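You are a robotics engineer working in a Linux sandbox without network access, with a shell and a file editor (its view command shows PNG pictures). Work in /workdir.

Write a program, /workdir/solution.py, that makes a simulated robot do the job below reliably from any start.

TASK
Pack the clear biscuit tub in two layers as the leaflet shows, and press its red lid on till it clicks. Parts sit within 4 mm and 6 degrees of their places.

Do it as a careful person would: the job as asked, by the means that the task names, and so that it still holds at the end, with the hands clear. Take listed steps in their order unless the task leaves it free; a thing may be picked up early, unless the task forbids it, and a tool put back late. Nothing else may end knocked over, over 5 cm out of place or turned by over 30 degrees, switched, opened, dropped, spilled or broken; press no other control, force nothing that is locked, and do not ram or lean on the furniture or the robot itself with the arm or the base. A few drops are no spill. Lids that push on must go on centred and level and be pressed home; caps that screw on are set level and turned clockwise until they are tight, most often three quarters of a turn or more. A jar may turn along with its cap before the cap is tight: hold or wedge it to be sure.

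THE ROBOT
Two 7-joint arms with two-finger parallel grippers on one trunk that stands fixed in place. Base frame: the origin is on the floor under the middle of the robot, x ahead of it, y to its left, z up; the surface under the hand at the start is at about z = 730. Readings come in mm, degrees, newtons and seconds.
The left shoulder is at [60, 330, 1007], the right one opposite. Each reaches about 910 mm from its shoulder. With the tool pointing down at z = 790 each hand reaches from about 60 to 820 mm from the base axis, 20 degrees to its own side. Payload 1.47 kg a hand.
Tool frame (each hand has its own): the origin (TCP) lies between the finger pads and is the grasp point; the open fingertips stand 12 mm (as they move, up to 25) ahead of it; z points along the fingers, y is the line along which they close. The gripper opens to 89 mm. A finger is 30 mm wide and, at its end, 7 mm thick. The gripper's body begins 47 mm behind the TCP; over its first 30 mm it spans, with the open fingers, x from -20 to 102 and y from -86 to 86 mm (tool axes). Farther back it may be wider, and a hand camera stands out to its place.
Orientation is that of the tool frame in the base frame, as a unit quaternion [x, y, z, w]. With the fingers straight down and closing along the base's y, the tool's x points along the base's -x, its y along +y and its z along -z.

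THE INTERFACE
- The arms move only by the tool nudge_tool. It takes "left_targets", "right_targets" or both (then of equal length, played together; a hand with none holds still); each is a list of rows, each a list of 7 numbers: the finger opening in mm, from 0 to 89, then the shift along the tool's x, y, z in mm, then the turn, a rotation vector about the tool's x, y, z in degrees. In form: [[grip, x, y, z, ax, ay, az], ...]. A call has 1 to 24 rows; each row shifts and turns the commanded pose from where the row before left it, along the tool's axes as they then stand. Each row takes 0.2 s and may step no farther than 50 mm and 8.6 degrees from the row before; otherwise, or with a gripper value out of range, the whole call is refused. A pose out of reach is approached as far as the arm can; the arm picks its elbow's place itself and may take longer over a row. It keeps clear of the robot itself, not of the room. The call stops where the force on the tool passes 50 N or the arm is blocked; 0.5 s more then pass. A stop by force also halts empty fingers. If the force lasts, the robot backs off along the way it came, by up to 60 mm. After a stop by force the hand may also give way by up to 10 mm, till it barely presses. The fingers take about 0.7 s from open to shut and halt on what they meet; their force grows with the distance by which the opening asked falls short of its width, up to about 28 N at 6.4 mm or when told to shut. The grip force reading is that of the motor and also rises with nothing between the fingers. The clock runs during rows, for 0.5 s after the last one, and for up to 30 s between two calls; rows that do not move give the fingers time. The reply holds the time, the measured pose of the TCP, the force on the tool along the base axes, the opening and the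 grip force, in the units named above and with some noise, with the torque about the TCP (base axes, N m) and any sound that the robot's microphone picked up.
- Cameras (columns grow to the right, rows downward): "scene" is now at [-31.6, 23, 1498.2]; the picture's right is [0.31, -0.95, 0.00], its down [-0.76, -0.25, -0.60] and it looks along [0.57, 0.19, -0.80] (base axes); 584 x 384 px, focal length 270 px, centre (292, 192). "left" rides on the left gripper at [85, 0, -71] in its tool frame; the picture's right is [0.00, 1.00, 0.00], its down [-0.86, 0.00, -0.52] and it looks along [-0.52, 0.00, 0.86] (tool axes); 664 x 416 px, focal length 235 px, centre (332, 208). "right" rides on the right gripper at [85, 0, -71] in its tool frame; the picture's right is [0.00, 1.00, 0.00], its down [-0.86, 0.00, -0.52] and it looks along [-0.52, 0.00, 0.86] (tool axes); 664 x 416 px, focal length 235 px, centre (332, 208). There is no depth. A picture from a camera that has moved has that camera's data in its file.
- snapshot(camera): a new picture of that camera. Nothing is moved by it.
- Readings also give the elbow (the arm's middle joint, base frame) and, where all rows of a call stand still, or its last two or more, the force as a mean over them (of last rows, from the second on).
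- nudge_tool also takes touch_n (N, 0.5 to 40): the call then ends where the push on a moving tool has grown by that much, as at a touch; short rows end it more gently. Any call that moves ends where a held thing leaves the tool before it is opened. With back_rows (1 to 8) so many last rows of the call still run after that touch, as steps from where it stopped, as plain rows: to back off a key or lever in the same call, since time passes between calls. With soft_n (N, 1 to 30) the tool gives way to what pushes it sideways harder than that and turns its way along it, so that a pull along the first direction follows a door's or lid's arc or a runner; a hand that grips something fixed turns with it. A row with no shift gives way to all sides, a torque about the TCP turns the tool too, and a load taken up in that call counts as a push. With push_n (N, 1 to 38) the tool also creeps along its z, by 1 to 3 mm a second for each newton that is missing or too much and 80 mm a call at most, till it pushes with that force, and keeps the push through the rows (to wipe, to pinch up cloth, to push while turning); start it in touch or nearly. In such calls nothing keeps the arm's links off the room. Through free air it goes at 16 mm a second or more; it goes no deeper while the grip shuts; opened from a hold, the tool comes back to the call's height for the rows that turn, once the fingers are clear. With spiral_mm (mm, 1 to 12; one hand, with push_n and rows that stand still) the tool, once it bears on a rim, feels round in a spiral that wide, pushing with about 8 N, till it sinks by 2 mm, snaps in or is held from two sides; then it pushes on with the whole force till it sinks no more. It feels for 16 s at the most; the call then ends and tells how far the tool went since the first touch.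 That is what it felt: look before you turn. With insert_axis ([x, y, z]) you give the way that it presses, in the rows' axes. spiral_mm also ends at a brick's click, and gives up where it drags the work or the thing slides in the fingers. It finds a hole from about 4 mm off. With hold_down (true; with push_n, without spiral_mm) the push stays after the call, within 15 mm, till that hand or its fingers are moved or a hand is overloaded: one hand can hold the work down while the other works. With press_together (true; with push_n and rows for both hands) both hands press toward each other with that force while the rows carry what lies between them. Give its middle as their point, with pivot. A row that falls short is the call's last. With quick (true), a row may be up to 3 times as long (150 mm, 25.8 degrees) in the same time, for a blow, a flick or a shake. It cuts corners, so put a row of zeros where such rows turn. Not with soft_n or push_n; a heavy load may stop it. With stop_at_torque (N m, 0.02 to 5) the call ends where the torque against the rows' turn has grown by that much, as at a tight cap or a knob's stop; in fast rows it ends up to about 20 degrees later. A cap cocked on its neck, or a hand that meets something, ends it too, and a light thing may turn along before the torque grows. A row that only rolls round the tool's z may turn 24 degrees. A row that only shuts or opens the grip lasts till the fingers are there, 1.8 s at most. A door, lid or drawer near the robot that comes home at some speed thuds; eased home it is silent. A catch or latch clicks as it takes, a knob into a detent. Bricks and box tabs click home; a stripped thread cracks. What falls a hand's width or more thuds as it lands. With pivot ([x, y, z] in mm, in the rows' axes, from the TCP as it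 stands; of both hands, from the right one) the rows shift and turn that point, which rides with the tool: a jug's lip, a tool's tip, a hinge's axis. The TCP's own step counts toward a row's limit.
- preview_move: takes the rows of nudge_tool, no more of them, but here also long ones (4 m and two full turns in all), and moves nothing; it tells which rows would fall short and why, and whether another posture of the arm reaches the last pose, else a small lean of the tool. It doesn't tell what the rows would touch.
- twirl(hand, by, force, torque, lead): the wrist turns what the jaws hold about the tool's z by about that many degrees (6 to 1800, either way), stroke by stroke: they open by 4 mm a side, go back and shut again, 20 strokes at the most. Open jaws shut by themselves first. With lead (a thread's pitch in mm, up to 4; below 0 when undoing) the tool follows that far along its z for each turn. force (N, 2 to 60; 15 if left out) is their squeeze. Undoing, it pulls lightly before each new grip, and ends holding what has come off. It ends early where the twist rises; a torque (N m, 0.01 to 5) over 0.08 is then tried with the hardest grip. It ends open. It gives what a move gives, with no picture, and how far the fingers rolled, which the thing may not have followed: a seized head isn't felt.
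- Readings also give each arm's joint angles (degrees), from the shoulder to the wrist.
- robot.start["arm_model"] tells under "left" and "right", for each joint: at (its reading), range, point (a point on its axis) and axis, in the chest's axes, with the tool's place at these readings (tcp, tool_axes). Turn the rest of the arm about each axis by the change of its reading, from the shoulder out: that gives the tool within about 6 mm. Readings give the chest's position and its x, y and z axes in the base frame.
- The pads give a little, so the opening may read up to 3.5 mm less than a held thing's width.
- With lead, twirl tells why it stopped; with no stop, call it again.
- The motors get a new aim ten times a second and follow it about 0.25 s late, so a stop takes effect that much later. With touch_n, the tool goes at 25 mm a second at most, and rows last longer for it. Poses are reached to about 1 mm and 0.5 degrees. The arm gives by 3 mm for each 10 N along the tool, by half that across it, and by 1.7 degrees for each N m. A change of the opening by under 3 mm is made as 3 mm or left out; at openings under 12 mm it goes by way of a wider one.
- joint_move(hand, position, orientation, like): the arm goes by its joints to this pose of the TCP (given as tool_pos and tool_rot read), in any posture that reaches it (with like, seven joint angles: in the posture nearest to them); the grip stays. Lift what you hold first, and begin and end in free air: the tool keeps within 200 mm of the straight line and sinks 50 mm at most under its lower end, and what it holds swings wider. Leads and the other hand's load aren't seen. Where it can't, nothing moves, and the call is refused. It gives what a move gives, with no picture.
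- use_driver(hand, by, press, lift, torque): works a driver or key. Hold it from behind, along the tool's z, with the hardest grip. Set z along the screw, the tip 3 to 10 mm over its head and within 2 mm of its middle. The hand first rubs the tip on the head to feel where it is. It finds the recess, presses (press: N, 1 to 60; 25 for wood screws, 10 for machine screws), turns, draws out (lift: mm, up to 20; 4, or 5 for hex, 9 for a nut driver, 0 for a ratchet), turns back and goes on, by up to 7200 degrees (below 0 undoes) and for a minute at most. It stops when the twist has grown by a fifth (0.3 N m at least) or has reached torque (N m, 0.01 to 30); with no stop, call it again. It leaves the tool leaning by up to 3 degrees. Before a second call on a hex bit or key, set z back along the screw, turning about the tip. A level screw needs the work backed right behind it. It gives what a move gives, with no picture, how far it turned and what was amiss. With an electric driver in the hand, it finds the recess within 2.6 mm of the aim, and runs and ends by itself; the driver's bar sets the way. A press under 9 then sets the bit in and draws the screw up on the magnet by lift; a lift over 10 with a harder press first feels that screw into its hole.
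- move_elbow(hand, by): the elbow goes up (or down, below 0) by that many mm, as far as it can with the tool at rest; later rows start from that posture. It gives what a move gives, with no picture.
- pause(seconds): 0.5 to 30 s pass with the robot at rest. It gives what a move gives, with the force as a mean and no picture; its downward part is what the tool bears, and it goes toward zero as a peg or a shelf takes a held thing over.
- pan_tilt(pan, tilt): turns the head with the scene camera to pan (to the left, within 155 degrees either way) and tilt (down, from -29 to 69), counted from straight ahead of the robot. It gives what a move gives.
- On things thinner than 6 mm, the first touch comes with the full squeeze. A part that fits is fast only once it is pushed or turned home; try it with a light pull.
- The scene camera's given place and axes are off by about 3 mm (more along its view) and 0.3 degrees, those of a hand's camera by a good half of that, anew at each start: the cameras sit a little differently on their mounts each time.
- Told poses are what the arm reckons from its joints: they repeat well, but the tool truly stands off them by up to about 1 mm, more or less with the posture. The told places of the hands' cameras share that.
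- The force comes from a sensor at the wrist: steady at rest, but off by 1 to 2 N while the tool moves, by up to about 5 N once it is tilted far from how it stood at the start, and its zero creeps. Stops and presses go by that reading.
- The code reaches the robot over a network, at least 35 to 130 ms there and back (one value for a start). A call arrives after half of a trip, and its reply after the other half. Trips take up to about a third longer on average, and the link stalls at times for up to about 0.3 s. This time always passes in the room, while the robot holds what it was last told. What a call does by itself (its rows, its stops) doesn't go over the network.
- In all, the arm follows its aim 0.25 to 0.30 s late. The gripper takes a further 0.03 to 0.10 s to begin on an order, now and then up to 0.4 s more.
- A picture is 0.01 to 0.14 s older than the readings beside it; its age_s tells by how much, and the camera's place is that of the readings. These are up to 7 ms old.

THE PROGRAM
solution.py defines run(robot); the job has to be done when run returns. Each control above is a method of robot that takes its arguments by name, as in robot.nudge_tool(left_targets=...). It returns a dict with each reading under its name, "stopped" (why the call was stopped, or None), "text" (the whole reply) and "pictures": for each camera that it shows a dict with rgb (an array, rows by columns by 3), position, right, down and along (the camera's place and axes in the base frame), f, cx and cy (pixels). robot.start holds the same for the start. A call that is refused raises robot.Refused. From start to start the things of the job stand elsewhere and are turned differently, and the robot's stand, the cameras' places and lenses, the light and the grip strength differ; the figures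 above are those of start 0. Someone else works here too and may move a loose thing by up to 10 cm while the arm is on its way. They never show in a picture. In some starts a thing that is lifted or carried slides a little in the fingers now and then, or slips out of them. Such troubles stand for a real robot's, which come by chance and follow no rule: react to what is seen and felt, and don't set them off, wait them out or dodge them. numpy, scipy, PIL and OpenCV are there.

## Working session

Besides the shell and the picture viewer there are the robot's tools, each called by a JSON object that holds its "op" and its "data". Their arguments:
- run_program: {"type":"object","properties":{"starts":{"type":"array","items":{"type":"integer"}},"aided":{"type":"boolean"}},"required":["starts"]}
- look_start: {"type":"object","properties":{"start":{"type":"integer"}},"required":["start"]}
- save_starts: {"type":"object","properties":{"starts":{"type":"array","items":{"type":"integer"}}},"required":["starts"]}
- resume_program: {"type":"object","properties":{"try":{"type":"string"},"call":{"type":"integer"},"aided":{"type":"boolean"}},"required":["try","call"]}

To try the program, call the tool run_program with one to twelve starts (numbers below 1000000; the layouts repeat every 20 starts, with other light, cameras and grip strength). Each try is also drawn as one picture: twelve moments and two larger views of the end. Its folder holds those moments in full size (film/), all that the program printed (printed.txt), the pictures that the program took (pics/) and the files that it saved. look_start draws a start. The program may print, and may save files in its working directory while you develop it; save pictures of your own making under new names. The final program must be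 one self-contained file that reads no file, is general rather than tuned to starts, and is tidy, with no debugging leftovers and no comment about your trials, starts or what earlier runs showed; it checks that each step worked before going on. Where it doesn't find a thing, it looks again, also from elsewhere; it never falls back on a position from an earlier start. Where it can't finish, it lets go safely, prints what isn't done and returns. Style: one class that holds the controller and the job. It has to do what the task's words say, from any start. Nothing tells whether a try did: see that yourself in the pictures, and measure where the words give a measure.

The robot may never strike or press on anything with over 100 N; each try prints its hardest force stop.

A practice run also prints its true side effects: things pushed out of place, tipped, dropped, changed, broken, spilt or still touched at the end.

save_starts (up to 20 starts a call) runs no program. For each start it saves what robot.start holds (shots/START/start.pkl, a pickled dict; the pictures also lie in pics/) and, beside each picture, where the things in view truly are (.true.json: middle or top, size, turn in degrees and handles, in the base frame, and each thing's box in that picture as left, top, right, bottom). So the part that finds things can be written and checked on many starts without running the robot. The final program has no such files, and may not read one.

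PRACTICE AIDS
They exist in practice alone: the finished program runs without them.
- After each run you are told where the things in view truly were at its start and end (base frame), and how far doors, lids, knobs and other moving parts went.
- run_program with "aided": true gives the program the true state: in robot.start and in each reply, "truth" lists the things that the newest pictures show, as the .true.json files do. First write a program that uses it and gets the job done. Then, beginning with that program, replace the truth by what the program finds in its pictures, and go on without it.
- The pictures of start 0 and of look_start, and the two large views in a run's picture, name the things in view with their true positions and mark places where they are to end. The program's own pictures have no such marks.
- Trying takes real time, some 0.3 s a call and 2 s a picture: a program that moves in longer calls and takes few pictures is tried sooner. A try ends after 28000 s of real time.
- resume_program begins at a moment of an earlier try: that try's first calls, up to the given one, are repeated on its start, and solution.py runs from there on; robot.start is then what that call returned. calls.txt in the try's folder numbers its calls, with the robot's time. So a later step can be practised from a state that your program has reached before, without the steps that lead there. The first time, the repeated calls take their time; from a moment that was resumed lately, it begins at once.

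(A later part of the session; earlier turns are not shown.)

```bash
cd /workdir && ls && cat build.sh && wc -l src/*.py && cat src/a_head.py && cat src/b_vision.py
```

```text
__pycache__
build.sh
dev
pics
runs
shots
solution.py
src
src_v1
src_v2
start0
#!/bin/bash
# build.sh final | build.sh [drops [frac [seed [limit]]]]
cd /workdir; cat src/a_head.py src/b_vision.py src/c_plan.py src/d_job.py > solution.py
if [ "$1" != final ]; then printf '\n_DROPS=%s\n_FRAC=%s\n_SEED=%s\n_LIMIT=%s\n' "${1:-[[]]}" "${2:-(0.15,1)}" "${3:-0}" "${4:-400}" >> solution.py; cat dev/hooks.py >> solution.py; fi
python3 -m py_compile solution.py && wc -l solution.py
  121 src/a_head.py
  382 src/b_vision.py
  202 src/c_plan.py
  658 src/d_job.py
 1363 total
"""Packs the biscuit tub in two layers and presses its lid on.

Units are mm, degrees and newtons. A pose is a 4x4 matrix in the base frame. A part's own frame has its
origin under its middle, x along its long side and z up.
"""
from dataclasses import dataclass
from functools import lru_cache
from itertools import combinations, product
from types import SimpleNamespace as Record

import cv2
import numpy as np
from scipy.optimize import differential_evolution
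from scipy.spatial.transform import Rotation

TABLE = 730.0
UP = np.array([0.0, 0.0, 1.0])


# ---------------------------------------------------------------- geometry

def pose(x=0.0, y=0.0, z=0.0, yaw=0.0):
    c, s = np.cos(np.radians(yaw)), np.sin(np.radians(yaw))
    return np.array([[c, -s, 0, x], [s, c, 0, y], [0, 0, 1, z], [0, 0, 0, 1.0]])


def twist(step):
    """The pose made of a shift and a rotation vector."""
    T = pose(*step[:3])
    T[:3, :3] = Rotation.from_rotvec(step[3:], degrees=True).as_matrix()
    return T


def between(A, B):
    """The shift and rotation vector that lead from A to B, in A's axes."""
    D = np.linalg.inv(A) @ B
    return np.r_[D[:3, 3], Rotation.from_matrix(D[:3, :3]).as_rotvec(degrees=True)]


def apply(T, points):
    return np.asarray(points, float) @ T[:3, :3].T + T[:3, 3]


def shifted(T, x=0.0, y=0.0, z=0.0):
    return pose(x, y, z) @ T


def yaw_of(T):
    return np.degrees(np.arctan2(T[1, 0], T[0, 0]))


def tilt_of(T):
    return np.degrees(np.arccos(np.clip(abs(T[2, 2]), 0, 1)))


def wrap(angle, period=360.0):
    return (angle + period / 2) % period - period / 2


def hand_pose(point, yaw=0.0, pitch=0.0, roll=0.0):
    """Fingers down. With all angles zero they close along y and the camera is on the robot's side."""
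    T = pose(*point)
    T[:3, :3] = Rotation.from_euler('ZYX', [yaw, -pitch, roll], degrees=True).as_matrix() @ np.diag([-1.0, 1, -1])
    return T


def outline(half_x, half_y, radius, step):
    """Points and outward normals round a rectangle with rounded corners."""
    points, normals = [], []
    core = np.array([half_x - radius, half_y - radius])
    for side, sign in enumerate(((1, 1), (-1, 1), (-1, -1), (1, -1))):
        count = max(1, round(np.pi / 2 * radius / step))
        for angle in np.pi / 2 * (side + (np.arange(count) + 0.5) / count):
            normals.append([np.cos(angle), np.sin(angle)])
            points.append(core * sign + radius * np.array(normals[-1]))
        normal = np.round([-np.sin(np.pi / 2 * side), np.cos(np.pi / 2 * side)])
        along, half = np.array([-normal[1], normal[0]]), core[side % 2]
        count = round(2 * half / step)
        for k in range(count):
            normals.append(normal)
            points.append(normal * (half_x, half_y) + along * half * ((2 * k + 1) / count - 1))
    return np.c_[points, np.zeros(len(points))], np.c_[normals, np.zeros(len(points))]


def box(xs, ys, zs):
    return np.array(list(product(xs, ys, zs)), float)


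# ---------------------------------------------------------------- the gripper

def tip_lead(opening):
    """How far the fingertips stand ahead of the TCP."""
    return np.sqrt(55.0 ** 2 - (opening / 2 - 9.0) ** 2) - 30.0


def gripper_pieces(opening):
    """Corners of the convex pieces of the fingers and the gripper's body, in the tool frame."""
    face, tip = opening / 2, tip_lead(opening)
    elbow = min(face + 48, 86)
    link = [(face + 14, tip - 40), (face + 25.5, tip - 52), (elbow, tip - 68), (elbow, -70), (face, tip - 50), (5, -60)]
    finger = [box((-15, 15), (face, face + 7), (tip - 39, tip)),
              box((-8.5, 8.5), (face + 7, face + 13.7), (tip - 41, tip - 7)),
              box((-14, 14), (face, face + 16), (tip - 50, tip - 39)),
              np.array([(x, y, z) for x in (-8, 8) for y, z in link]),
              np.array([(x, y, z) for x in (-19, 19) for y, z in ((face + 2, tip - 48), (face + 13, tip - 48),
                                                                  (3, -50), (20, -60))])]
    body = np.r_[box((-20, 20), (-53, 53), (-47,)), box((-37, 37), (-53, 53), (-56, -65))]
    return finger + [piece * (1, -1, 1) for piece in finger] + [body]


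@lru_cache(maxsize=None)
def gripper_cloud(opening):
    """Points all over the fingers, the body, the camera and the wrist, in the tool frame."""
    points = [box((88,), (-19, 0, 19), (-61,)), box((104,), (-19, 0, 19), (-83,)), box((65,), (-19, 19), (-63,)),
              box((-45, 45), (-45, 45), (-110, -180, -250))]
    for piece in gripper_pieces(opening):
        spacing = 4 if piece[:, 2].max() > -25 else 8
        points += [np.linspace(a, b, int(np.linalg.norm(a - b) / spacing) + 2) for a, b in combinations(piece, 2)]
    points = np.concatenate(points)
    return points[np.unique(np.round(points / 2), axis=0, return_index=True)[1]]


# ---------------------------------------------------------------- pictures

# The hand camera's nominal place in the tool frame; its x is the picture's right and its z the line of sight.
MOUNT = np.array([[0, -0.8559, -0.5171, 85.2], [1, 0, 0, 0], [0, -0.5171, 0.8559, -70.3], [0, 0, 0, 1]])


def table_colour(rgb):
    """The colour of the table, which is the greenest large area in view."""
    pixels = cv2.blur(rgb.astype(np.float32), (5, 5))[::3, ::3].reshape(-1, 3) + 1
    pixels = pixels[pixels[:, 1] > 70]
    hue = np.log(pixels[:, [0, 2]] / pixels[:, [1]])
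    low, high = np.percentile(hue[:, 0], (4, 12))
    chosen = (hue[:, 0] >= low) & (hue[:, 0] <= high)
    for _ in range(5):
        chosen = np.linalg.norm(hue - np.median(hue[chosen], axis=0), axis=1) < 0.03
    return np.median(pixels[chosen], axis=0)


def make_view(picture, camera, table):
    """A picture in units of the table's colour, with its camera's pose and its colour channels."""
    image = picture['rgb'].astype(np.float32) / table.astype(np.float32)
    soft = cv2.GaussianBlur(image, (0, 0), 1.2) + 0.02
    warm, blue = np.log(soft[..., 0] / soft[..., 1]), np.log(soft[..., 2] / soft[..., 1])
    bare = (abs(warm) < 0.055) & (abs(blue) < 0.07) & (soft[..., 1] > 0.35)
    level = np.median(soft[..., 1][bare]) if bare.mean() > 0.03 else 1.0
    r, g, b = cv2.split(image / level)
    light = soft[..., 1] / level
    baked = (blue < -0.28) & (warm > 0.18) & (warm < 0.75) & (light > 0.3)
    tints = [cv2.GaussianBlur(np.log((channel + 0.05) / (g + 0.05)), (0, 0), 0.8) for channel in (r, b)]
    return Record(
        camera=camera, f=picture['f'], centre=np.array([picture['cx'], picture['cy']]) - 0.5,
        seen=np.pad(np.ones(np.array(r.shape) - 10, np.uint8), 5), warm=warm, blue=blue, light=light,
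        channels={'yellow': (r + g) / 2 - b, 'red': r + b - 2 * g, 'white': b,
                  'dark': -np.maximum(r, g), 'rim': -np.hypot(tints[0] - 0.16, tints[1]),
                  'bright': np.log((r + 2 * g + b) / 4 + 0.05)},
        areas={'table': bare,
               'glass': (abs(warm - 0.02) < 0.09) & (abs(blue) < 0.07) & (light > 0.4) & (light < 1.35),
               'yellow': (blue < -0.45) & (warm > 0.2) & (warm < 0.75) & (light > 0.25),
               'stick': baked, 'biscuit': baked & (2 * warm + blue > 0),
               'red': (warm > 0.6) & (blue > -0.25),
               'white': (warm > 0.06) & (warm < 0.2) & (abs(blue) < 0.1) & (light > 0.95)})


def project(view, points):
    local = (np.asarray(points, float) - view.camera[:3, 3]) @ view.camera[:3, :3]
    return view.centre + view.f * local[..., :2] / np.maximum(local[..., 2:], 1.0)


def on_plane(view, pixels, height):
    """Where the rays through these pixels meet a level plane."""
    slopes = (np.asarray(pixels, float) - view.centre) / view.f
    rays = np.concatenate([slopes, np.ones_like(slopes[..., :1])], -1) @ view.camera[:3, :3].T
    eye = view.camera[:3, 3]
    return eye + rays * ((height - eye[2]) / np.minimum(rays[..., 2:], -1e-3))


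def sample(image, pixels):
    grid = np.asarray(pixels, np.float32)
    flat = grid if grid.ndim == 3 else grid.reshape(1, -1, 2)
    return cv2.remap(image.astype(np.float32, copy=False), flat, None, cv2.INTER_LINEAR).reshape(grid.shape[:-1])


def hide(view, pieces, margin=3):
    """A copy of the view in which what lies behind these convex pieces counts as unseen."""
    cover = np.zeros_like(view.seen)
    for piece in pieces:
        cv2.fillConvexPoly(cover, cv2.convexHull(np.round(project(view, piece)).astype(np.int32)), 1)
    cover = cv2.dilate(cover, np.ones((2 * margin + 1,) * 2, np.uint8))
    return Record(**{**vars(view), 'seen': view.seen & (1 - cover)})


# ---------------------------------------------------------------- fitting outlines

def contour(shape, T, eye):
    """The points of a shape that form its outline as seen from the eye, with their normals, in its own frame."""
    if shape.profile is None:
        return shape.points, shape.normals
    eye = apply(np.linalg.inv(T), eye)
    inward = np.sum((eye - shape.points) * shape.normals, axis=1)
    angles = np.arctan2(shape.profile[:, 0] - inward[:, None], eye[2] - shape.profile[:, 1])
    chosen = shape.profile[np.argmax(angles, axis=1)]
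    points = shape.points + shape.normals * chosen[:, :1] + np.outer(chosen[:, 1], (0, 0, 1))
    # Seen at a flat angle, the tub's far rim is lost among reflections.
    keep = angles.max(axis=1) < np.radians(38 if shape.channel == 'rim' else 180)
    return points[keep], shape.normals[keep]


def probe(view, shape, T, reach):
    """Edge strength across the outline, within reach pixels, and how the outline moves with the pose."""
    points, normals = contour(shape, T, view.camera[:3, 3])
    tangents = getattr(shape, 'tangents', np.cross((0, 0, 1), normals))
    pixels = project(view, apply(T, points))
    along = project(view, apply(T, points + 0.1 * tangents)) - pixels
    along /= np.linalg.norm(along, axis=1, keepdims=True) + 1e-9
    across = along[:, ::-1] * (1, -1)
    across *= np.sign(np.sum(across * (project(view, apply(T, points + 0.1 * normals)) - pixels), axis=1))[:, None]
    motion = np.stack([np.sum((project(view, apply(T @ twist(step), points)) - pixels) * across, axis=1) / 0.01
                       for step in 0.01 * np.eye(6)], axis=1)
    offsets = np.arange(-reach, reach + 0.1, 0.25)
    grid = pixels[:, None] + offsets[:, None] * across[:, None]

    def at(channel, shift):
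        return np.mean([sample(view.channels[channel], grid + shift * across[:, None] + k * along[:, None])
                        for k in (-2, 0, 2)], axis=0)

    def line(channel, width, contrast):
        middle, inside, outside = at(channel, 0) / contrast, at(channel, -width) / contrast, at(channel, width) / contrast
        rise = np.minimum(middle - (inside + outside) / 2, 2 * (middle - np.maximum(inside, outside)) + 0.5)
        return 2 * np.tanh(rise / 2)

    if shape.channel == 'rim':
        strength = 0.7 * (line('rim', 3.5, 0.015) + line('bright', 2.0, 0.05))
    elif shape.channel == 'ridge':
        strength = (at('bright', 0) - np.maximum(at('bright', -2.2), at('bright', 2.2))) / 0.06
    else:
        strength = sum(at(shape.channel, -k) - at(shape.channel, k) for k in (0.5, 1.5)) / 0.3
    seen = sample(view.seen, grid) > 0.99
    return Record(offsets=offsets, strength=strength * seen, motion=motion, seen=seen[:, len(offsets) // 2],
                  points=points, normals=normals)


def sweep(view, shape, T, motions):
    """The pose near T whose outline lies on the strongest edges; each of the motions is tried up to its full size either way."""
    edges = probe(view, shape, T, 0)
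    if not edges.seen.any():
        return T
    travels = abs(edges.motion[edges.seen] @ np.transpose(motions)).max(axis=0)
    steps = np.array(list(product(*[np.linspace(-1, 1, 2 * min(int(np.ceil(travel)), 12) + 1) * (travel > 0)
                                    for travel in travels]))) @ motions
    moves = steps @ edges.motion.T
    edges = probe(view, shape, T, min(np.ceil(abs(moves[:, edges.seen]).max()) + 1, 70))
    columns = np.clip(np.round((moves - edges.offsets[0]) * 4), 0, len(edges.offsets) - 1).astype(int)
    support = cv2.dilate(np.tanh(np.maximum(edges.strength, 0) / 2), np.ones((1, 5), np.uint8))
    votes = support[np.arange(len(support)), columns].sum(axis=1)
    return T @ twist(steps[np.argmax(votes - 0.1 * np.linalg.norm(steps, axis=1))])


def fit(views, shape, T, spread):
    """Moves the pose T until the shape's outline lies on the edges in these views.

    spread is the doubt in each of the six degrees of freedom. The result holds the pose, the share of the visible
    outline that has an edge, and the doubt that remains.
    """
    start, prior = T, np.diag(1 / np.square(np.maximum(spread, 1e-3)))
    for reach in (4, 3, 2, 2):
        probes = [probe(view, shape, T, reach) for view in views]
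        offsets = probes[0].offsets
        strength, motion, seen, normals = (np.concatenate([getattr(edges, name) for edges in probes])
                                           for name in ('strength', 'motion', 'seen', 'normals'))
        peak = np.argmax(strength * np.exp(-0.5 * (offsets / reach) ** 2), axis=1)
        near = abs(offsets - offsets[peak][:, None]) <= 1.5
        top = (strength * near).max(axis=1)
        hump = np.maximum(strength - 0.75 * top[:, None], 0) * near
        error = hump @ offsets / (hump.sum(axis=1) + 1e-9)
        found = seen & (top > 0.4) & (abs(error) < reach - 0.3)
        step, known = np.zeros(6), between(start, T)
        for width in (reach, reach / 2, 0.7, 0.5, 0.5):
            left = error - motion @ step
            weight = found * np.minimum(top, 1) / (1 + (left / width) ** 2) ** 2
            normal = (motion.T * weight) @ motion + prior
            step = np.linalg.solve(normal, (motion.T * weight) @ error - prior @ known)
        T = T @ twist(step)
    good, facing = found * (abs(left) < 1.0) * np.minimum(top, 1), normals[:, :2] ** 2
    return Record(pose=T, share=good.sum() / max(seen.sum(), 1), both=min(good @ facing / np.maximum(seen @ facing, 8)), visible=seen.mean(),
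                  doubt=np.sqrt(np.diag(np.linalg.inv(normal))), dbg=(probes, left, found))


def solid(half_x, half_y, radius, profile, channel, step=3.0):
    """A part's shape: its plan, and its profile as (outward offset, height) pairs."""
    points, normals = outline(half_x, half_y, radius, step)
    return Record(half=np.array([half_x, half_y]), radius=radius, points=points, normals=normals,
                  profile=np.array(profile, float), channel=channel)


SHAPES = {
    'tub': solid(82.5, 57.5, 9, [(0, 60.3)], 'rim'),
    'wells': solid(79.4, 54.4, 9.5, [(0, 0.5), (0, 1.7)], 'yellow'),
    'ribs': solid(79.3, 54.3, 9.5, [(0, 1.4), (0, 2.2)], 'white'),
    'lid': solid(87.5, 62.5, 12.5, [(0, 4.2), (0, 9.3), (-1, 10.3)], 'red'),
    'biscuit': solid(15, 15, 15, [(-1.8, 0), (-0.9, 3), (-0.5, 7), (-1.3, 12), (-3.7, 16), (-7.5, 19.2), (-12, 21)],
                     'yellow', 2.0),
    'stick': solid(29.1, 7.5, 4, [(0, 0.1), (0, 11.9), (-2, 14.5)], 'yellow', 2.0),
}


def frame_tops():
    """The middle lines of the ribs that frame the sticks' places on the ribbed insert."""
    points, normals = outline(11, 33.3, 0, 4.0)
    straight = abs(normals).max(axis=1) == 1
    return Record(points=np.concatenate([points[straight] + (x, 0, 5.9) for x in (-56, -23, 23, 56)]),
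                  normals=np.tile(normals[straight], (4, 1)), profile=None, channel='ridge')


FRAMES = frame_tops()


def finger_edges(opening):
    """Straight edges of the open fingers that stand out against what lies behind them, in the camera's nominal frame."""
    face, tip = opening / 2, tip_lead(opening)
    edges = [((-14.5, face, tip - 33), (-14.5, face, tip - 5), (0, -1, 0)),
             ((-10, face, tip - 0.5), (11, face, tip - 0.5), (0, -1, 0)),
             ((15, face + 3, tip), (15, face + 6, tip), (0, 0, 1)),
             ((15, face + 7.8, tip - 9), (15, face + 7.8, tip - 2), (0, 1, 0)),
             ((8.5, face + 13.7, tip - 30), (8.5, face + 13.7, tip - 10), (0, 1, 0))]
    rows = []
    for side, (start, end, normal) in product((1, -1), np.array(edges, float)):
        rows += [np.array([point, (end - start) / np.linalg.norm(end - start), normal]) * (1, side, 1)
                 for point in np.linspace(start, end, 10)]
    points, tangents, normals = np.swapaxes(rows, 0, 1)
    return Record(points=apply(np.linalg.inv(MOUNT), points), tangents=tangents @ MOUNT[:3, :3],
                  normals=normals @ MOUNT[:3, :3], profile=None, channel='dark')


def find_mount(pictures, opening, table):
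    """Where a hand's camera truly sits, from where it sees its own open fingers, or None."""
    brightest = {**pictures[0], 'rgb': np.max([picture['rgb'] for picture in pictures], axis=0)}
    view, shape = make_view(brightest, np.eye(4), table), finger_edges(opening)
    result = fit([view], shape, sweep(view, shape, np.eye(4), 5.5 * np.eye(3, 6)), (10, 10, 10, 0.1, 0.1, 0.5))
    return pose(-0.25) @ MOUNT @ np.linalg.inv(result.pose) if result.share > 0.8 else None


# ---------------------------------------------------------------- searching

def plan_distance(points, half, radius=0.0):
    """Signed distance in plan from a rectangle with rounded corners."""
    gap = abs(np.asarray(points, float)[..., :2]) - np.asarray(half) + radius
    return np.linalg.norm(np.maximum(gap, 0), axis=-1) + np.minimum(gap.max(axis=-1), 0) - radius


def candidates(views, kind, height, centre, span):
    """Level poses at which the pictures have a patch of about the part's colour and plan, the likeliest first."""
    shape = SHAPES[kind]
    cell = 3.0 if shape.half[0] > 50 else 2.0
    xs, ys = (np.arange(c - s, c + s, cell) for c, s in zip(centre, span))

    def from_above(layer, rise):
        points = np.stack(np.meshgrid(xs, ys, height + rise, indexing='ij'), axis=-1)[:, :, 0]
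        total, count = 0.0, 0.0
        for view in views:
            pixels = project(view, points)
            total = total + sample(cv2.blur(layer(view) * view.seen.astype(np.float32), (2, 2)), pixels)
            count = count + sample(view.seen, pixels)
        return total / np.maximum(count, 1.0)

    def greyness(view):
        return np.clip(view.warm / 0.03, -1, 1.5) * view.areas['glass']

    def ridges(view):
        rim = view.channels['rim']
        ridge = np.clip((rim - cv2.GaussianBlur(rim, (0, 0), 2.5)) / 0.005, -1.5, 1.5)
        return ridge * cv2.erode(view.areas['glass'].astype(np.uint8), np.ones((7, 7), np.uint8))

    if kind == 'tub':
        terms = [(from_above(lambda view: greyness(view) - ~view.areas['glass'] * 1.0, 4), -99, -4, 0.5),
                 (from_above(greyness, 4), 4, 14, -0.5), (from_above(ridges, 60), -2, 2, 1.0)]
    else:
        rise = shape.profile[:, 1].mean()
        own = from_above(lambda view: view.areas[shape.channel], rise)
        other = from_above(lambda view: ~view.areas[shape.channel], rise)
        terms = [(own - other, -99, -2, 1.0), (own, 5, 12, -1.0)]
        if shape.half[0] > 50:
            terms.append((from_above(lambda view: view.areas['table'], 0), 5, 12, 0.3))
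    size = int((np.linalg.norm(shape.half) + 15) / cell)
    stencil = np.stack(np.meshgrid(*[cell * np.arange(-size, size + 1)] * 2, 0.0, indexing='ij'), axis=-1)[:, :, 0]
    yaws = [0.0] if kind == 'biscuit' else np.arange(0, 180, 3.0 if kind == 'tub' else 6.0)
    scores = []
    for yaw in yaws:
        distance = plan_distance(apply(pose(yaw=-yaw), stencil), shape.half, shape.radius)
        bands = [((distance > low) & (distance < high)).astype(np.float32) for _, low, high, _ in terms]
        scores.append(sum(weight * cv2.filter2D(layer, -1, band / band.sum(), borderType=cv2.BORDER_CONSTANT)
                          for (layer, _, _, weight), band in zip(terms, bands)))
    best, turned = np.max(scores, axis=0), np.argmax(scores, axis=0)
    peaks = np.argwhere((best == cv2.dilate(best, np.ones((11, 11), np.uint8))) & (best > 0.3))
    peaks = sorted(peaks, key=lambda peak: -best[tuple(peak)])[:6 if shape.half[0] > 50 else 24]
    return [pose(xs[i], ys[j], height, yaws[turned[i, j]]) for i, j in peaks]


def measure(view, kind, T, shift=6.0, turn=4.0):
    """Fits a part that stands level near the pose T."""
    turn = 0.0 if kind == 'biscuit' else turn * (2 if kind == 'stick' else 1)
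    spread = np.array([shift, shift, 0.7 if kind in SLOTS else 0.1, 0, 0, turn])
    return fit([view], SHAPES[kind], sweep(view, SHAPES[kind], T, np.diag(spread)[[0, 1, 5]]), spread)


def measure_held(view, kind, H):
    """Fits a part that was gripped at the pose H in the tool frame, and may have slid or swung between the pads."""
    if kind in SEAT:
        slides = np.array([between(H, twist(step) @ H) for step in np.diag((5.0, 0, 9, 0, 9, 0))[[0, 2, 4]]])
        spread = (3, 3, 3, 3, 3, 3)
    else:
        slides, spread = np.array([(0, 0, 9.0, 0, 0, 0)]), (0.6, 0.6, 4, 0, 0, 0 if kind == 'biscuit' else 2)
    T = view.tool @ H
    for size in (1.0, 0.25):
        T = sweep(view, SHAPES[kind], T, slides * size)
    return fit([view], SHAPES[kind], T, spread)


def convincing(result, share=0.62):
    return result.share > share and result.both > share / 2 and result.visible > 0.3 and result.doubt[:2].max() < 1.5


def locate(views, kind, height, centre, span, share=0.72):
    """The parts of a kind that stand at this height within span of the centre, the best fit first."""
    found = []
    for guess in candidates(views, kind, height, centre, span):
        results = [result for result in (measure(view, kind, guess, 12.0 if kind == 'tub' else 6.0) for view in views)
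                   if convincing(result, share)]
        if results:
            found.append(min(results, key=lambda result: result.doubt[:2].max()))
    found.sort(key=lambda result: -result.share)
    return [result for k, result in enumerate(found)
            if all(np.linalg.norm(result.pose[:2, 3] - other.pose[:2, 3]) > 14 for other in found[:k])]


def locate_fallen(views, kind, centre, known):
    """The pose of a part that may lie aslant on other things near the centre, or None.

    It is found by its patch of colour as seen from several sides; known are convex pieces that it can't be.
    """
    shape = SHAPES[kind]
    area = kind if kind in SLOTS else shape.channel
    rim, normals = (layer[::max(len(shape.points) // 40, 1)] for layer in (shape.points, shape.normals))
    rim = rim + UP * shape.profile[:, 1].mean()
    points = np.concatenate([rim * (0.5, 0.5, 1), rim - 3 * normals, rim + (5 if kind in SEAT else 8) * normals])
    weights = np.repeat([0.5, 0.5, -1], len(rim)) / len(rim) / len(views)
    patches = [(2.0 * view.areas[area] * hide(view, known).seen - 1) * view.seen for view in views]
    patches = [cv2.GaussianBlur(patch.astype(np.float32), (0, 0), 3) for patch in patches]

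    def poses(trials):
        return np.array([twist(np.r_[trial[:5], 0]) @ pose(yaw=trial[5]) for trial in trials])

    def misfit(trials):
        T = poses(trials.T)
        placed = points @ np.swapaxes(T[:, :3, :3], 1, 2) + T[:, None, :3, 3]
        return -sum(sample(patch, project(view, placed)) @ weights for view, patch in zip(views, patches))

    bounds = [(c - 150, c + 150) for c in centre] + [(TABLE - 2, TABLE + RIM + 10), (-40, 40), (-40, 40), (-120, 120)]
    best = differential_evolution(misfit, bounds, popsize=25, maxiter=120, tol=0.002, seed=1, polish=False,
                                  vectorized=True, updating='deferred')
    T = poses([best.x])[0]
    if kind in SLOTS:
        middle = apply(T, UP * shape.profile[:, 1].mean())
        return pose(*middle[:2], max(middle[2] - shape.profile[-1, 1] / 2, TABLE), yaw_of(T)) if best.fun < -1.0 else None
    result = fit(views, shape, fit(views, shape, T, (4, 4, 4, 3, 3, 3)).pose, (2, 2, 2, 2, 2, 2))
    return result.pose if best.fun < -1.0 and result.share > 0.4 else None


def browning(views, kind, T):
    """Whether the browned top of a biscuit or stick at T is up, and else the level direction in which it faces."""
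    normals = np.array([twist((0, 0, 0, *turn, 0))[:3, 2] for turn in product(range(-60, 61, 10), repeat=2)])
    radii = np.r_[SHAPES[kind].half, SHAPES[kind].profile[-1, 1] / 2]
    points, normals = apply(T, radii * (UP + 0.9 * normals)), normals @ T[:3, :3].T
    warm, weight = 0.0, 1e-6
    for view in views:
        pixels, sight = project(view, points), view.camera[:3, 3] - T[:3, 3]
        facing = np.maximum(normals @ sight / np.linalg.norm(sight) - 0.3, 0) * sample(view.seen, pixels)
        warm, weight = warm + facing * sample(view.warm, pixels), weight + facing
    upward = normals[:, 2] > 0.9
    return warm[upward].sum() > 0.33 * weight[upward].sum(), (warm - weight * warm.sum() / weight.sum()) @ normals[:, :2]


def table_share(view, kind, T):
    """How much of the ground round a biscuit or stick is bare table."""
    shape = SHAPES[kind]
    pixels = project(view, apply(T, np.concatenate([shape.points + gap * shape.normals for gap in (3, 6)])))
    ground = sample(view.seen, pixels) * (1 - sample(view.areas['yellow'], pixels))
    return ground @ sample(view.areas['table'], pixels) / max(ground.sum(), 1)


def cloves(view, T, half):
    """Where upright biscuits stand in the plane of T, within half of its origin, going by the dark clove on top of each."""
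    xs, ys = (np.arange(-h - 5, h + 5.1, 0.5) for h in half)
    plan = np.stack(np.meshgrid(xs, ys, 22.0, indexing='ij'), axis=-1)[:, :, 0]
    pixels = project(view, apply(T, plan))
    light, warm, seen = (cv2.blur(sample(layer, pixels), (3, 3)) for layer in (view.channels['bright'], view.warm, view.seen))
    ring = np.round(9 * outline(1, 1, 1, 0.5)[0][:, :2]).astype(int)
    light_round, warm_round = (np.array([np.roll(layer, step, axis=(0, 1)) for step in ring]) for layer in (light, warm))
    dot = (light_round.min(axis=0) - light) * np.clip(np.median(warm_round, axis=0) / 0.25 - 0.8, 0, 1) * (seen > 0.99)
    peaks = (dot == cv2.dilate(dot, np.ones((25, 25), np.uint8))) & (dot > 0.25) & np.all(abs(plan[..., :2]) <= half, axis=-1)
    return sorted((Record(pose=T @ pose(*plan[i, j, :2]), share=dot[i, j]) for i, j in np.argwhere(peaks)),
                  key=lambda result: -result.share)
```

```bash
cd /workdir && cat src/c_plan.py
```

```text
# ---------------------------------------------------------------- the parts and their places

NAMES = {'tub': 'tub', 'wells': 'well insert', 'biscuit': 'pineapple biscuit', 'ribs': 'ribbed insert',
         'stick': 'cheese stick', 'lid': 'lid'}
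ORDER = ('wells', 'biscuit', 'ribs', 'stick', 'lid')
RIM = 62.0                                            # the tub's height
SHEET = 4.0                                           # how far a baking sheet lifts what lies on it
SAFE = TABLE + RIM + 14                               # nothing that travels hangs lower than this
SAG = 18.0                                            # plates travel this much higher, as they may sag in the fingers
SEAT = {'wells': 4.0, 'ribs': 33.0, 'lid': 55.5}      # the height of their undersides in the packed tub
UNDER = {'wells': 'tub', 'biscuit': 'wells', 'ribs': 'wells', 'stick': 'ribs', 'lid': 'ribs'}
SLOTS = {'biscuit': [pose(x, y, 3) for y in (28, -28) for x in (-50, 50, 0)],
         'stick': [pose(x, 0, 3, 90) for x in (-56, 56, -23, 23)]}

# The upright blocks that a part is made of: x, y, half length, half width, corner radius, height.
BLOCKS = {
    'wells': [(0, 0, 79.5, 54.5, 9, 3), (0, 0, 16, 5, 1, 28)] + [(x, y, 4, 4, 4, 29) for x in (-71, 71) for y in (-47, 47)],
    'ribs': [(0, 0, 79.5, 54.5, 9, 3), (0, 0, 4, 15, 1, 23)],
    'lid': [(0, 0, 87.5, 62.5, 12, 10), (0, 0, 30, 8, 1, 35)],
    'biscuit': [(0, 0, 15, 15, 15, 20)],
    'stick': [(0, 0, 29.5, 8, 3, 15)],
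    'bump': [(0, 0, 8, 8, 8, 2)],
    'tub': [(0, y, 84, 1.5, 0, RIM) for y in (-57.5, 57.5)] + [(x, 0, 1.5, 59, 0, RIM) for x in (-82.5, 82.5)]
           + [(x, y, 4, 4, 3, RIM) for x in (-81, 81) for y in (-56, 56)],
}


@dataclass(eq=False)
class Part:
    """A loose part."""
    kind: str
    pose: np.ndarray
    strayed: bool = False                             # it lies where it was moved to or has fallen
    tumbled: bool = False                             # a fallen biscuit or stick whose pose is only roughly known
    upset: bool = False                               # its top isn't up, but more toward its +y


def covers(kind, T, other):
    """Whether the origin of the other pose lies within the plan of a part at T."""
    return plan_distance(apply(np.linalg.inv(T), other[:3, 3]), SHAPES[kind].half) < 0


def part_pieces(kind, T):
    """Corners of a part's blocks."""
    return [apply(T, box((x - a, x + a), (y - b, y + b), (0, top))) for x, y, a, b, _, top in BLOCKS[kind]]


def clearance(points, parts, wall):
    """For each set of points, the least distance to these parts and to the leaflet.

    The parts count as solid below their tops, so the result also holds for the way straight up. The leaflet leans back
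    by about 20 degrees from its foot, which is no nearer than x = wall.
    """
    gaps = ((wall - points[..., 0]) * 0.94 + (points[..., 2] - TABLE) * 0.34).min(axis=-1)
    heights = points[..., 2].reshape(-1, points.shape[-2]).min(axis=0)
    for kind, T in parts:
        for x, y, a, b, radius, top in BLOCKS[kind]:
            low = heights < T[2, 3] + top + 10
            if low.any():
                local = apply(np.linalg.inv(T), points[..., low, :]) - (x, y, top)
                side, above = plan_distance(local, (a, b), radius), local[..., 2]
                gap = np.hypot(np.maximum(side, 0), np.maximum(above, 0)) + np.minimum(np.maximum(side, above), 0)
                gaps = np.minimum(gaps, gap.min(axis=-1))
    return gaps


def rear(kind, T):
    """How far from the robot a part extends."""
    return apply(T, SHAPES[kind].points)[:, 0].max()


# ---------------------------------------------------------------- grasps and reach

SIDE = {'left': 1, 'right': -1}


def make_grasp(yaw, pitch, roll, width, centre, depth, floor, cost, squeeze, spare):
    """The tool's pose in a part's frame: the pads reach up to depth past the centre, but stay above the floor."""
    G = hand_pose((0, 0, 0), yaw, pitch, roll)
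    drop = 15 * abs(G[2, 0]) + (width / 2 + 7) * abs(G[2, 1])
    depth = min(depth, (centre[2] - floor - drop) / -G[2, 2])
    G[:3, 3] = np.array(centre) + (depth - tip_lead(width)) * G[:3, 2]
    return Record(pose=G, width=width, depth=depth, ask=max(width - squeeze, 0), wide=width + spare,
                  loose=width + min(spare, 5), cost=cost + (pitch / 12) ** 2 + (roll / 8) ** 2)


def all_grasps():
    grasps = {kind: [] for kind in NAMES}
    for pitch in (-15, -10, -5, 0, 5, 10, 15, 20, 25, 30):
        for kind, yaw, width, height, floor, cost in (
                ('wells', 0, 10, 20, 10, 0), ('wells', 90, 32, 20, 8, 0.5), ('ribs', 90, 8, 17, 9, 0),
                ('ribs', 0, 30, 17, 6, 0.5), ('lid', 90, 60, 25, 13, 0), ('lid', 0, 16, 25, 13, 1.5)):
            grasps[kind].append(make_grasp(yaw, pitch, 0, width, (0, 0, height), 15, floor, cost, 20, 14))
        grasps['stick'].append(make_grasp(90, pitch, 0, 58, (0, 0, 10), 4, 3.5, 0.3, 4.5, 10))
        for along, roll in product((0, -26, 26), (0, -5, 5)):
            grasps['stick'].append(make_grasp(0, pitch, roll, 15.5, (along, 0, 10), 4, 3.5, abs(along) / 20, 4.5, 10))
        for roll in (0, -5, 5, -8, 8, -11, 11):
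            grasps['biscuit'].append(make_grasp(0, pitch, roll, 28.5, (0, 0, 8), 2.5, 1.2, 0, 3.5, 11))
    return {kind: [grasp for grasp in options if grasp.depth >= 0] for kind, options in grasps.items()}


GRASPS = all_grasps()

# To roll an upset part over: a leaning grasp at the pads' lower corner, and the angle by which the part is turned.
ROLLS = {'biscuit': (make_grasp(-90, 45, 0, 28.5, (0, -4.2, 15.7), 5, 1.2, 0, 4.5, 14), 103),
         'stick': (make_grasp(-90, 30, 0, 58, (0, -6.1, 11), 3, 1.2, 0, 4.5, 12), 65)}


def arm_line(hand, T):
    """The direction from an arm's shoulder to its tool."""
    return np.degrees(np.arctan2(T[..., 1, 3] - 330 * SIDE[hand], T[..., 0, 3] - 60))


def wrist_turn(hand, T):
    """The hand's yaw from the line of its arm, counted the way in which its wrist has room."""
    yaw = np.degrees(np.arctan2(-T[..., 1, 0], -T[..., 0, 0]))
    return wrap(SIDE[hand] * (yaw - arm_line(hand, T)) - 95) + 95


def strain(hand, T):
    """How awkward these tool poses are for an arm; infinite if it can't take them."""
    axis = T[..., :3, 2]
    wrist = T[..., :3, 3] - 247 * axis - (60, 330 * SIDE[hand], 1007)
    along = np.sum(wrist * axis, axis=-1)
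    stretch = np.hypot(along, np.linalg.norm(wrist - along[..., None] * axis, axis=-1) - 76)
    turn = abs(wrist_turn(hand, T) - 95)
    cost = (np.maximum(stretch - 590, 0) / 25) ** 2 + (np.maximum(turn - 80, 0) / 20) ** 2
    return np.where((stretch < 638) & (turn < 103), cost, np.inf)


def leg(hand, A, B, step=40.0):
    """Poses from A, not included, to B in steps that fit a row.

    The hand turns the way its wrist allows, and its lean changes directly, so the way is in reach if the ends are.
    """
    ends = []
    for T in (A, B):
        yaw = arm_line(hand, T) + SIDE[hand] * wrist_turn(hand, T)
        ends.append(np.r_[between(np.eye(4), T @ np.linalg.inv(hand_pose((0, 0, 0), yaw))), yaw])
    change = ends[1] - ends[0]
    count = int(max(np.linalg.norm(change[:3]) / step, np.linalg.norm(change[3:]) / 7.0)) + 1
    return [twist(at[:6]) @ hand_pose((0, 0, 0), at[6]) for at in np.linspace(*ends, count + 1)[1:]]


def turns_of(kind):
    """The turns about the vertical that leave a part looking the same."""
    return np.array([pose(yaw=yaw) for yaw in range(0, 360, 5 if kind == 'biscuit' else 180)])


def hover(T, cloud, height):
    """The pose straight above T at which the lowest of these tool points is at the height."""
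    return shifted(T, z=height - apply(T, cloud)[:, 2].min())


def posture_costs(hand, poses, lift):
    """The strain of working at these poses and above them; hands whose camera is on the robot's side see better."""
    return np.maximum(strain(hand, poses), strain(hand, pose(z=lift) @ poses)) + 0.3 * (1 + poses[:, 0, 0])


def best_pose(poses, costs, opening, parts, wall):
    """The cheapest of these tool poses once the room round the gripper is counted in: its cost and its index."""
    usable = np.flatnonzero(np.isfinite(costs))
    for cloud in (gripper_cloud(opening)[::12], gripper_cloud(opening)):
        if not len(usable):
            return np.inf, None
        room = clearance(cloud @ np.swapaxes(poses[usable, :3, :3], 1, 2) + poses[usable, None, :3, 3], parts, wall)
        totals = costs[usable] + np.where(room > 0.3, np.maximum(4 - room, 0) ** 2, np.inf)
        order = np.argsort(totals)[:12]
        usable, least = usable[order[np.isfinite(totals[order])]], totals.min()
    return (least, usable[0]) if len(usable) else (np.inf, None)


def plan_transfers(part, target, parts, wall, hands):
    """The best few ways to take a part to the target; hands tells the extra cost of each hand.

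    A plan has a hand, a grasp, and the turns of the part's frame at which that grasp is used at either end.
    An upset part has the same turn at both ends, and is best gripped across its sides.
    """
    kind, source = part.kind, part.pose
    options, turns = [], turns_of(kind)
    for hand, grasp in product(hands, GRASPS[kind]):
        ends = [T @ turns @ grasp.pose for T in (source, target)]
        costs = [posture_costs(hand, poses, SAFE + 15 - T[2, 3]) for poses, T in zip(ends, (source, target))]
        if part.upset:
            costs = [costs[0] + costs[1] + 6 * (ends[0][:, :3, 1] @ source[:3, 1]) ** 2, np.zeros(len(turns))]
        options.append((grasp.cost + hands[hand] + costs[0].min() + costs[1].min(), hand, grasp, ends, costs))
    nearby = [[(other, T) for other, T in parts if np.linalg.norm(T[:2, 3] - end[:2, 3]) < BLOCKS[other][0][2] + reach]
              for end, reach in ((source, 110), (target, 60))]
    plans = []
    for least, hand, grasp, ends, costs in sorted(options, key=lambda option: option[0]):
        if not np.isfinite(least) or (len(plans) >= 4 and least > plans[0].cost):
            break
        put_cost, put = best_pose(ends[1], costs[1], grasp.loose, nearby[1], wall)
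        if put is not None:
            take_cost, take = best_pose(ends[0], costs[0], grasp.wide, nearby[0], max(wall, rear(kind, source) + 8))
            if take is not None:
                plans.append(Record(hand=hand, grasp=grasp, take=turns[take], put=turns[take if part.upset else put],
                                    cost=grasp.cost + hands[hand] + take_cost + put_cost))
                plans.sort(key=lambda plan: plan.cost)
    return plans[:6]
```

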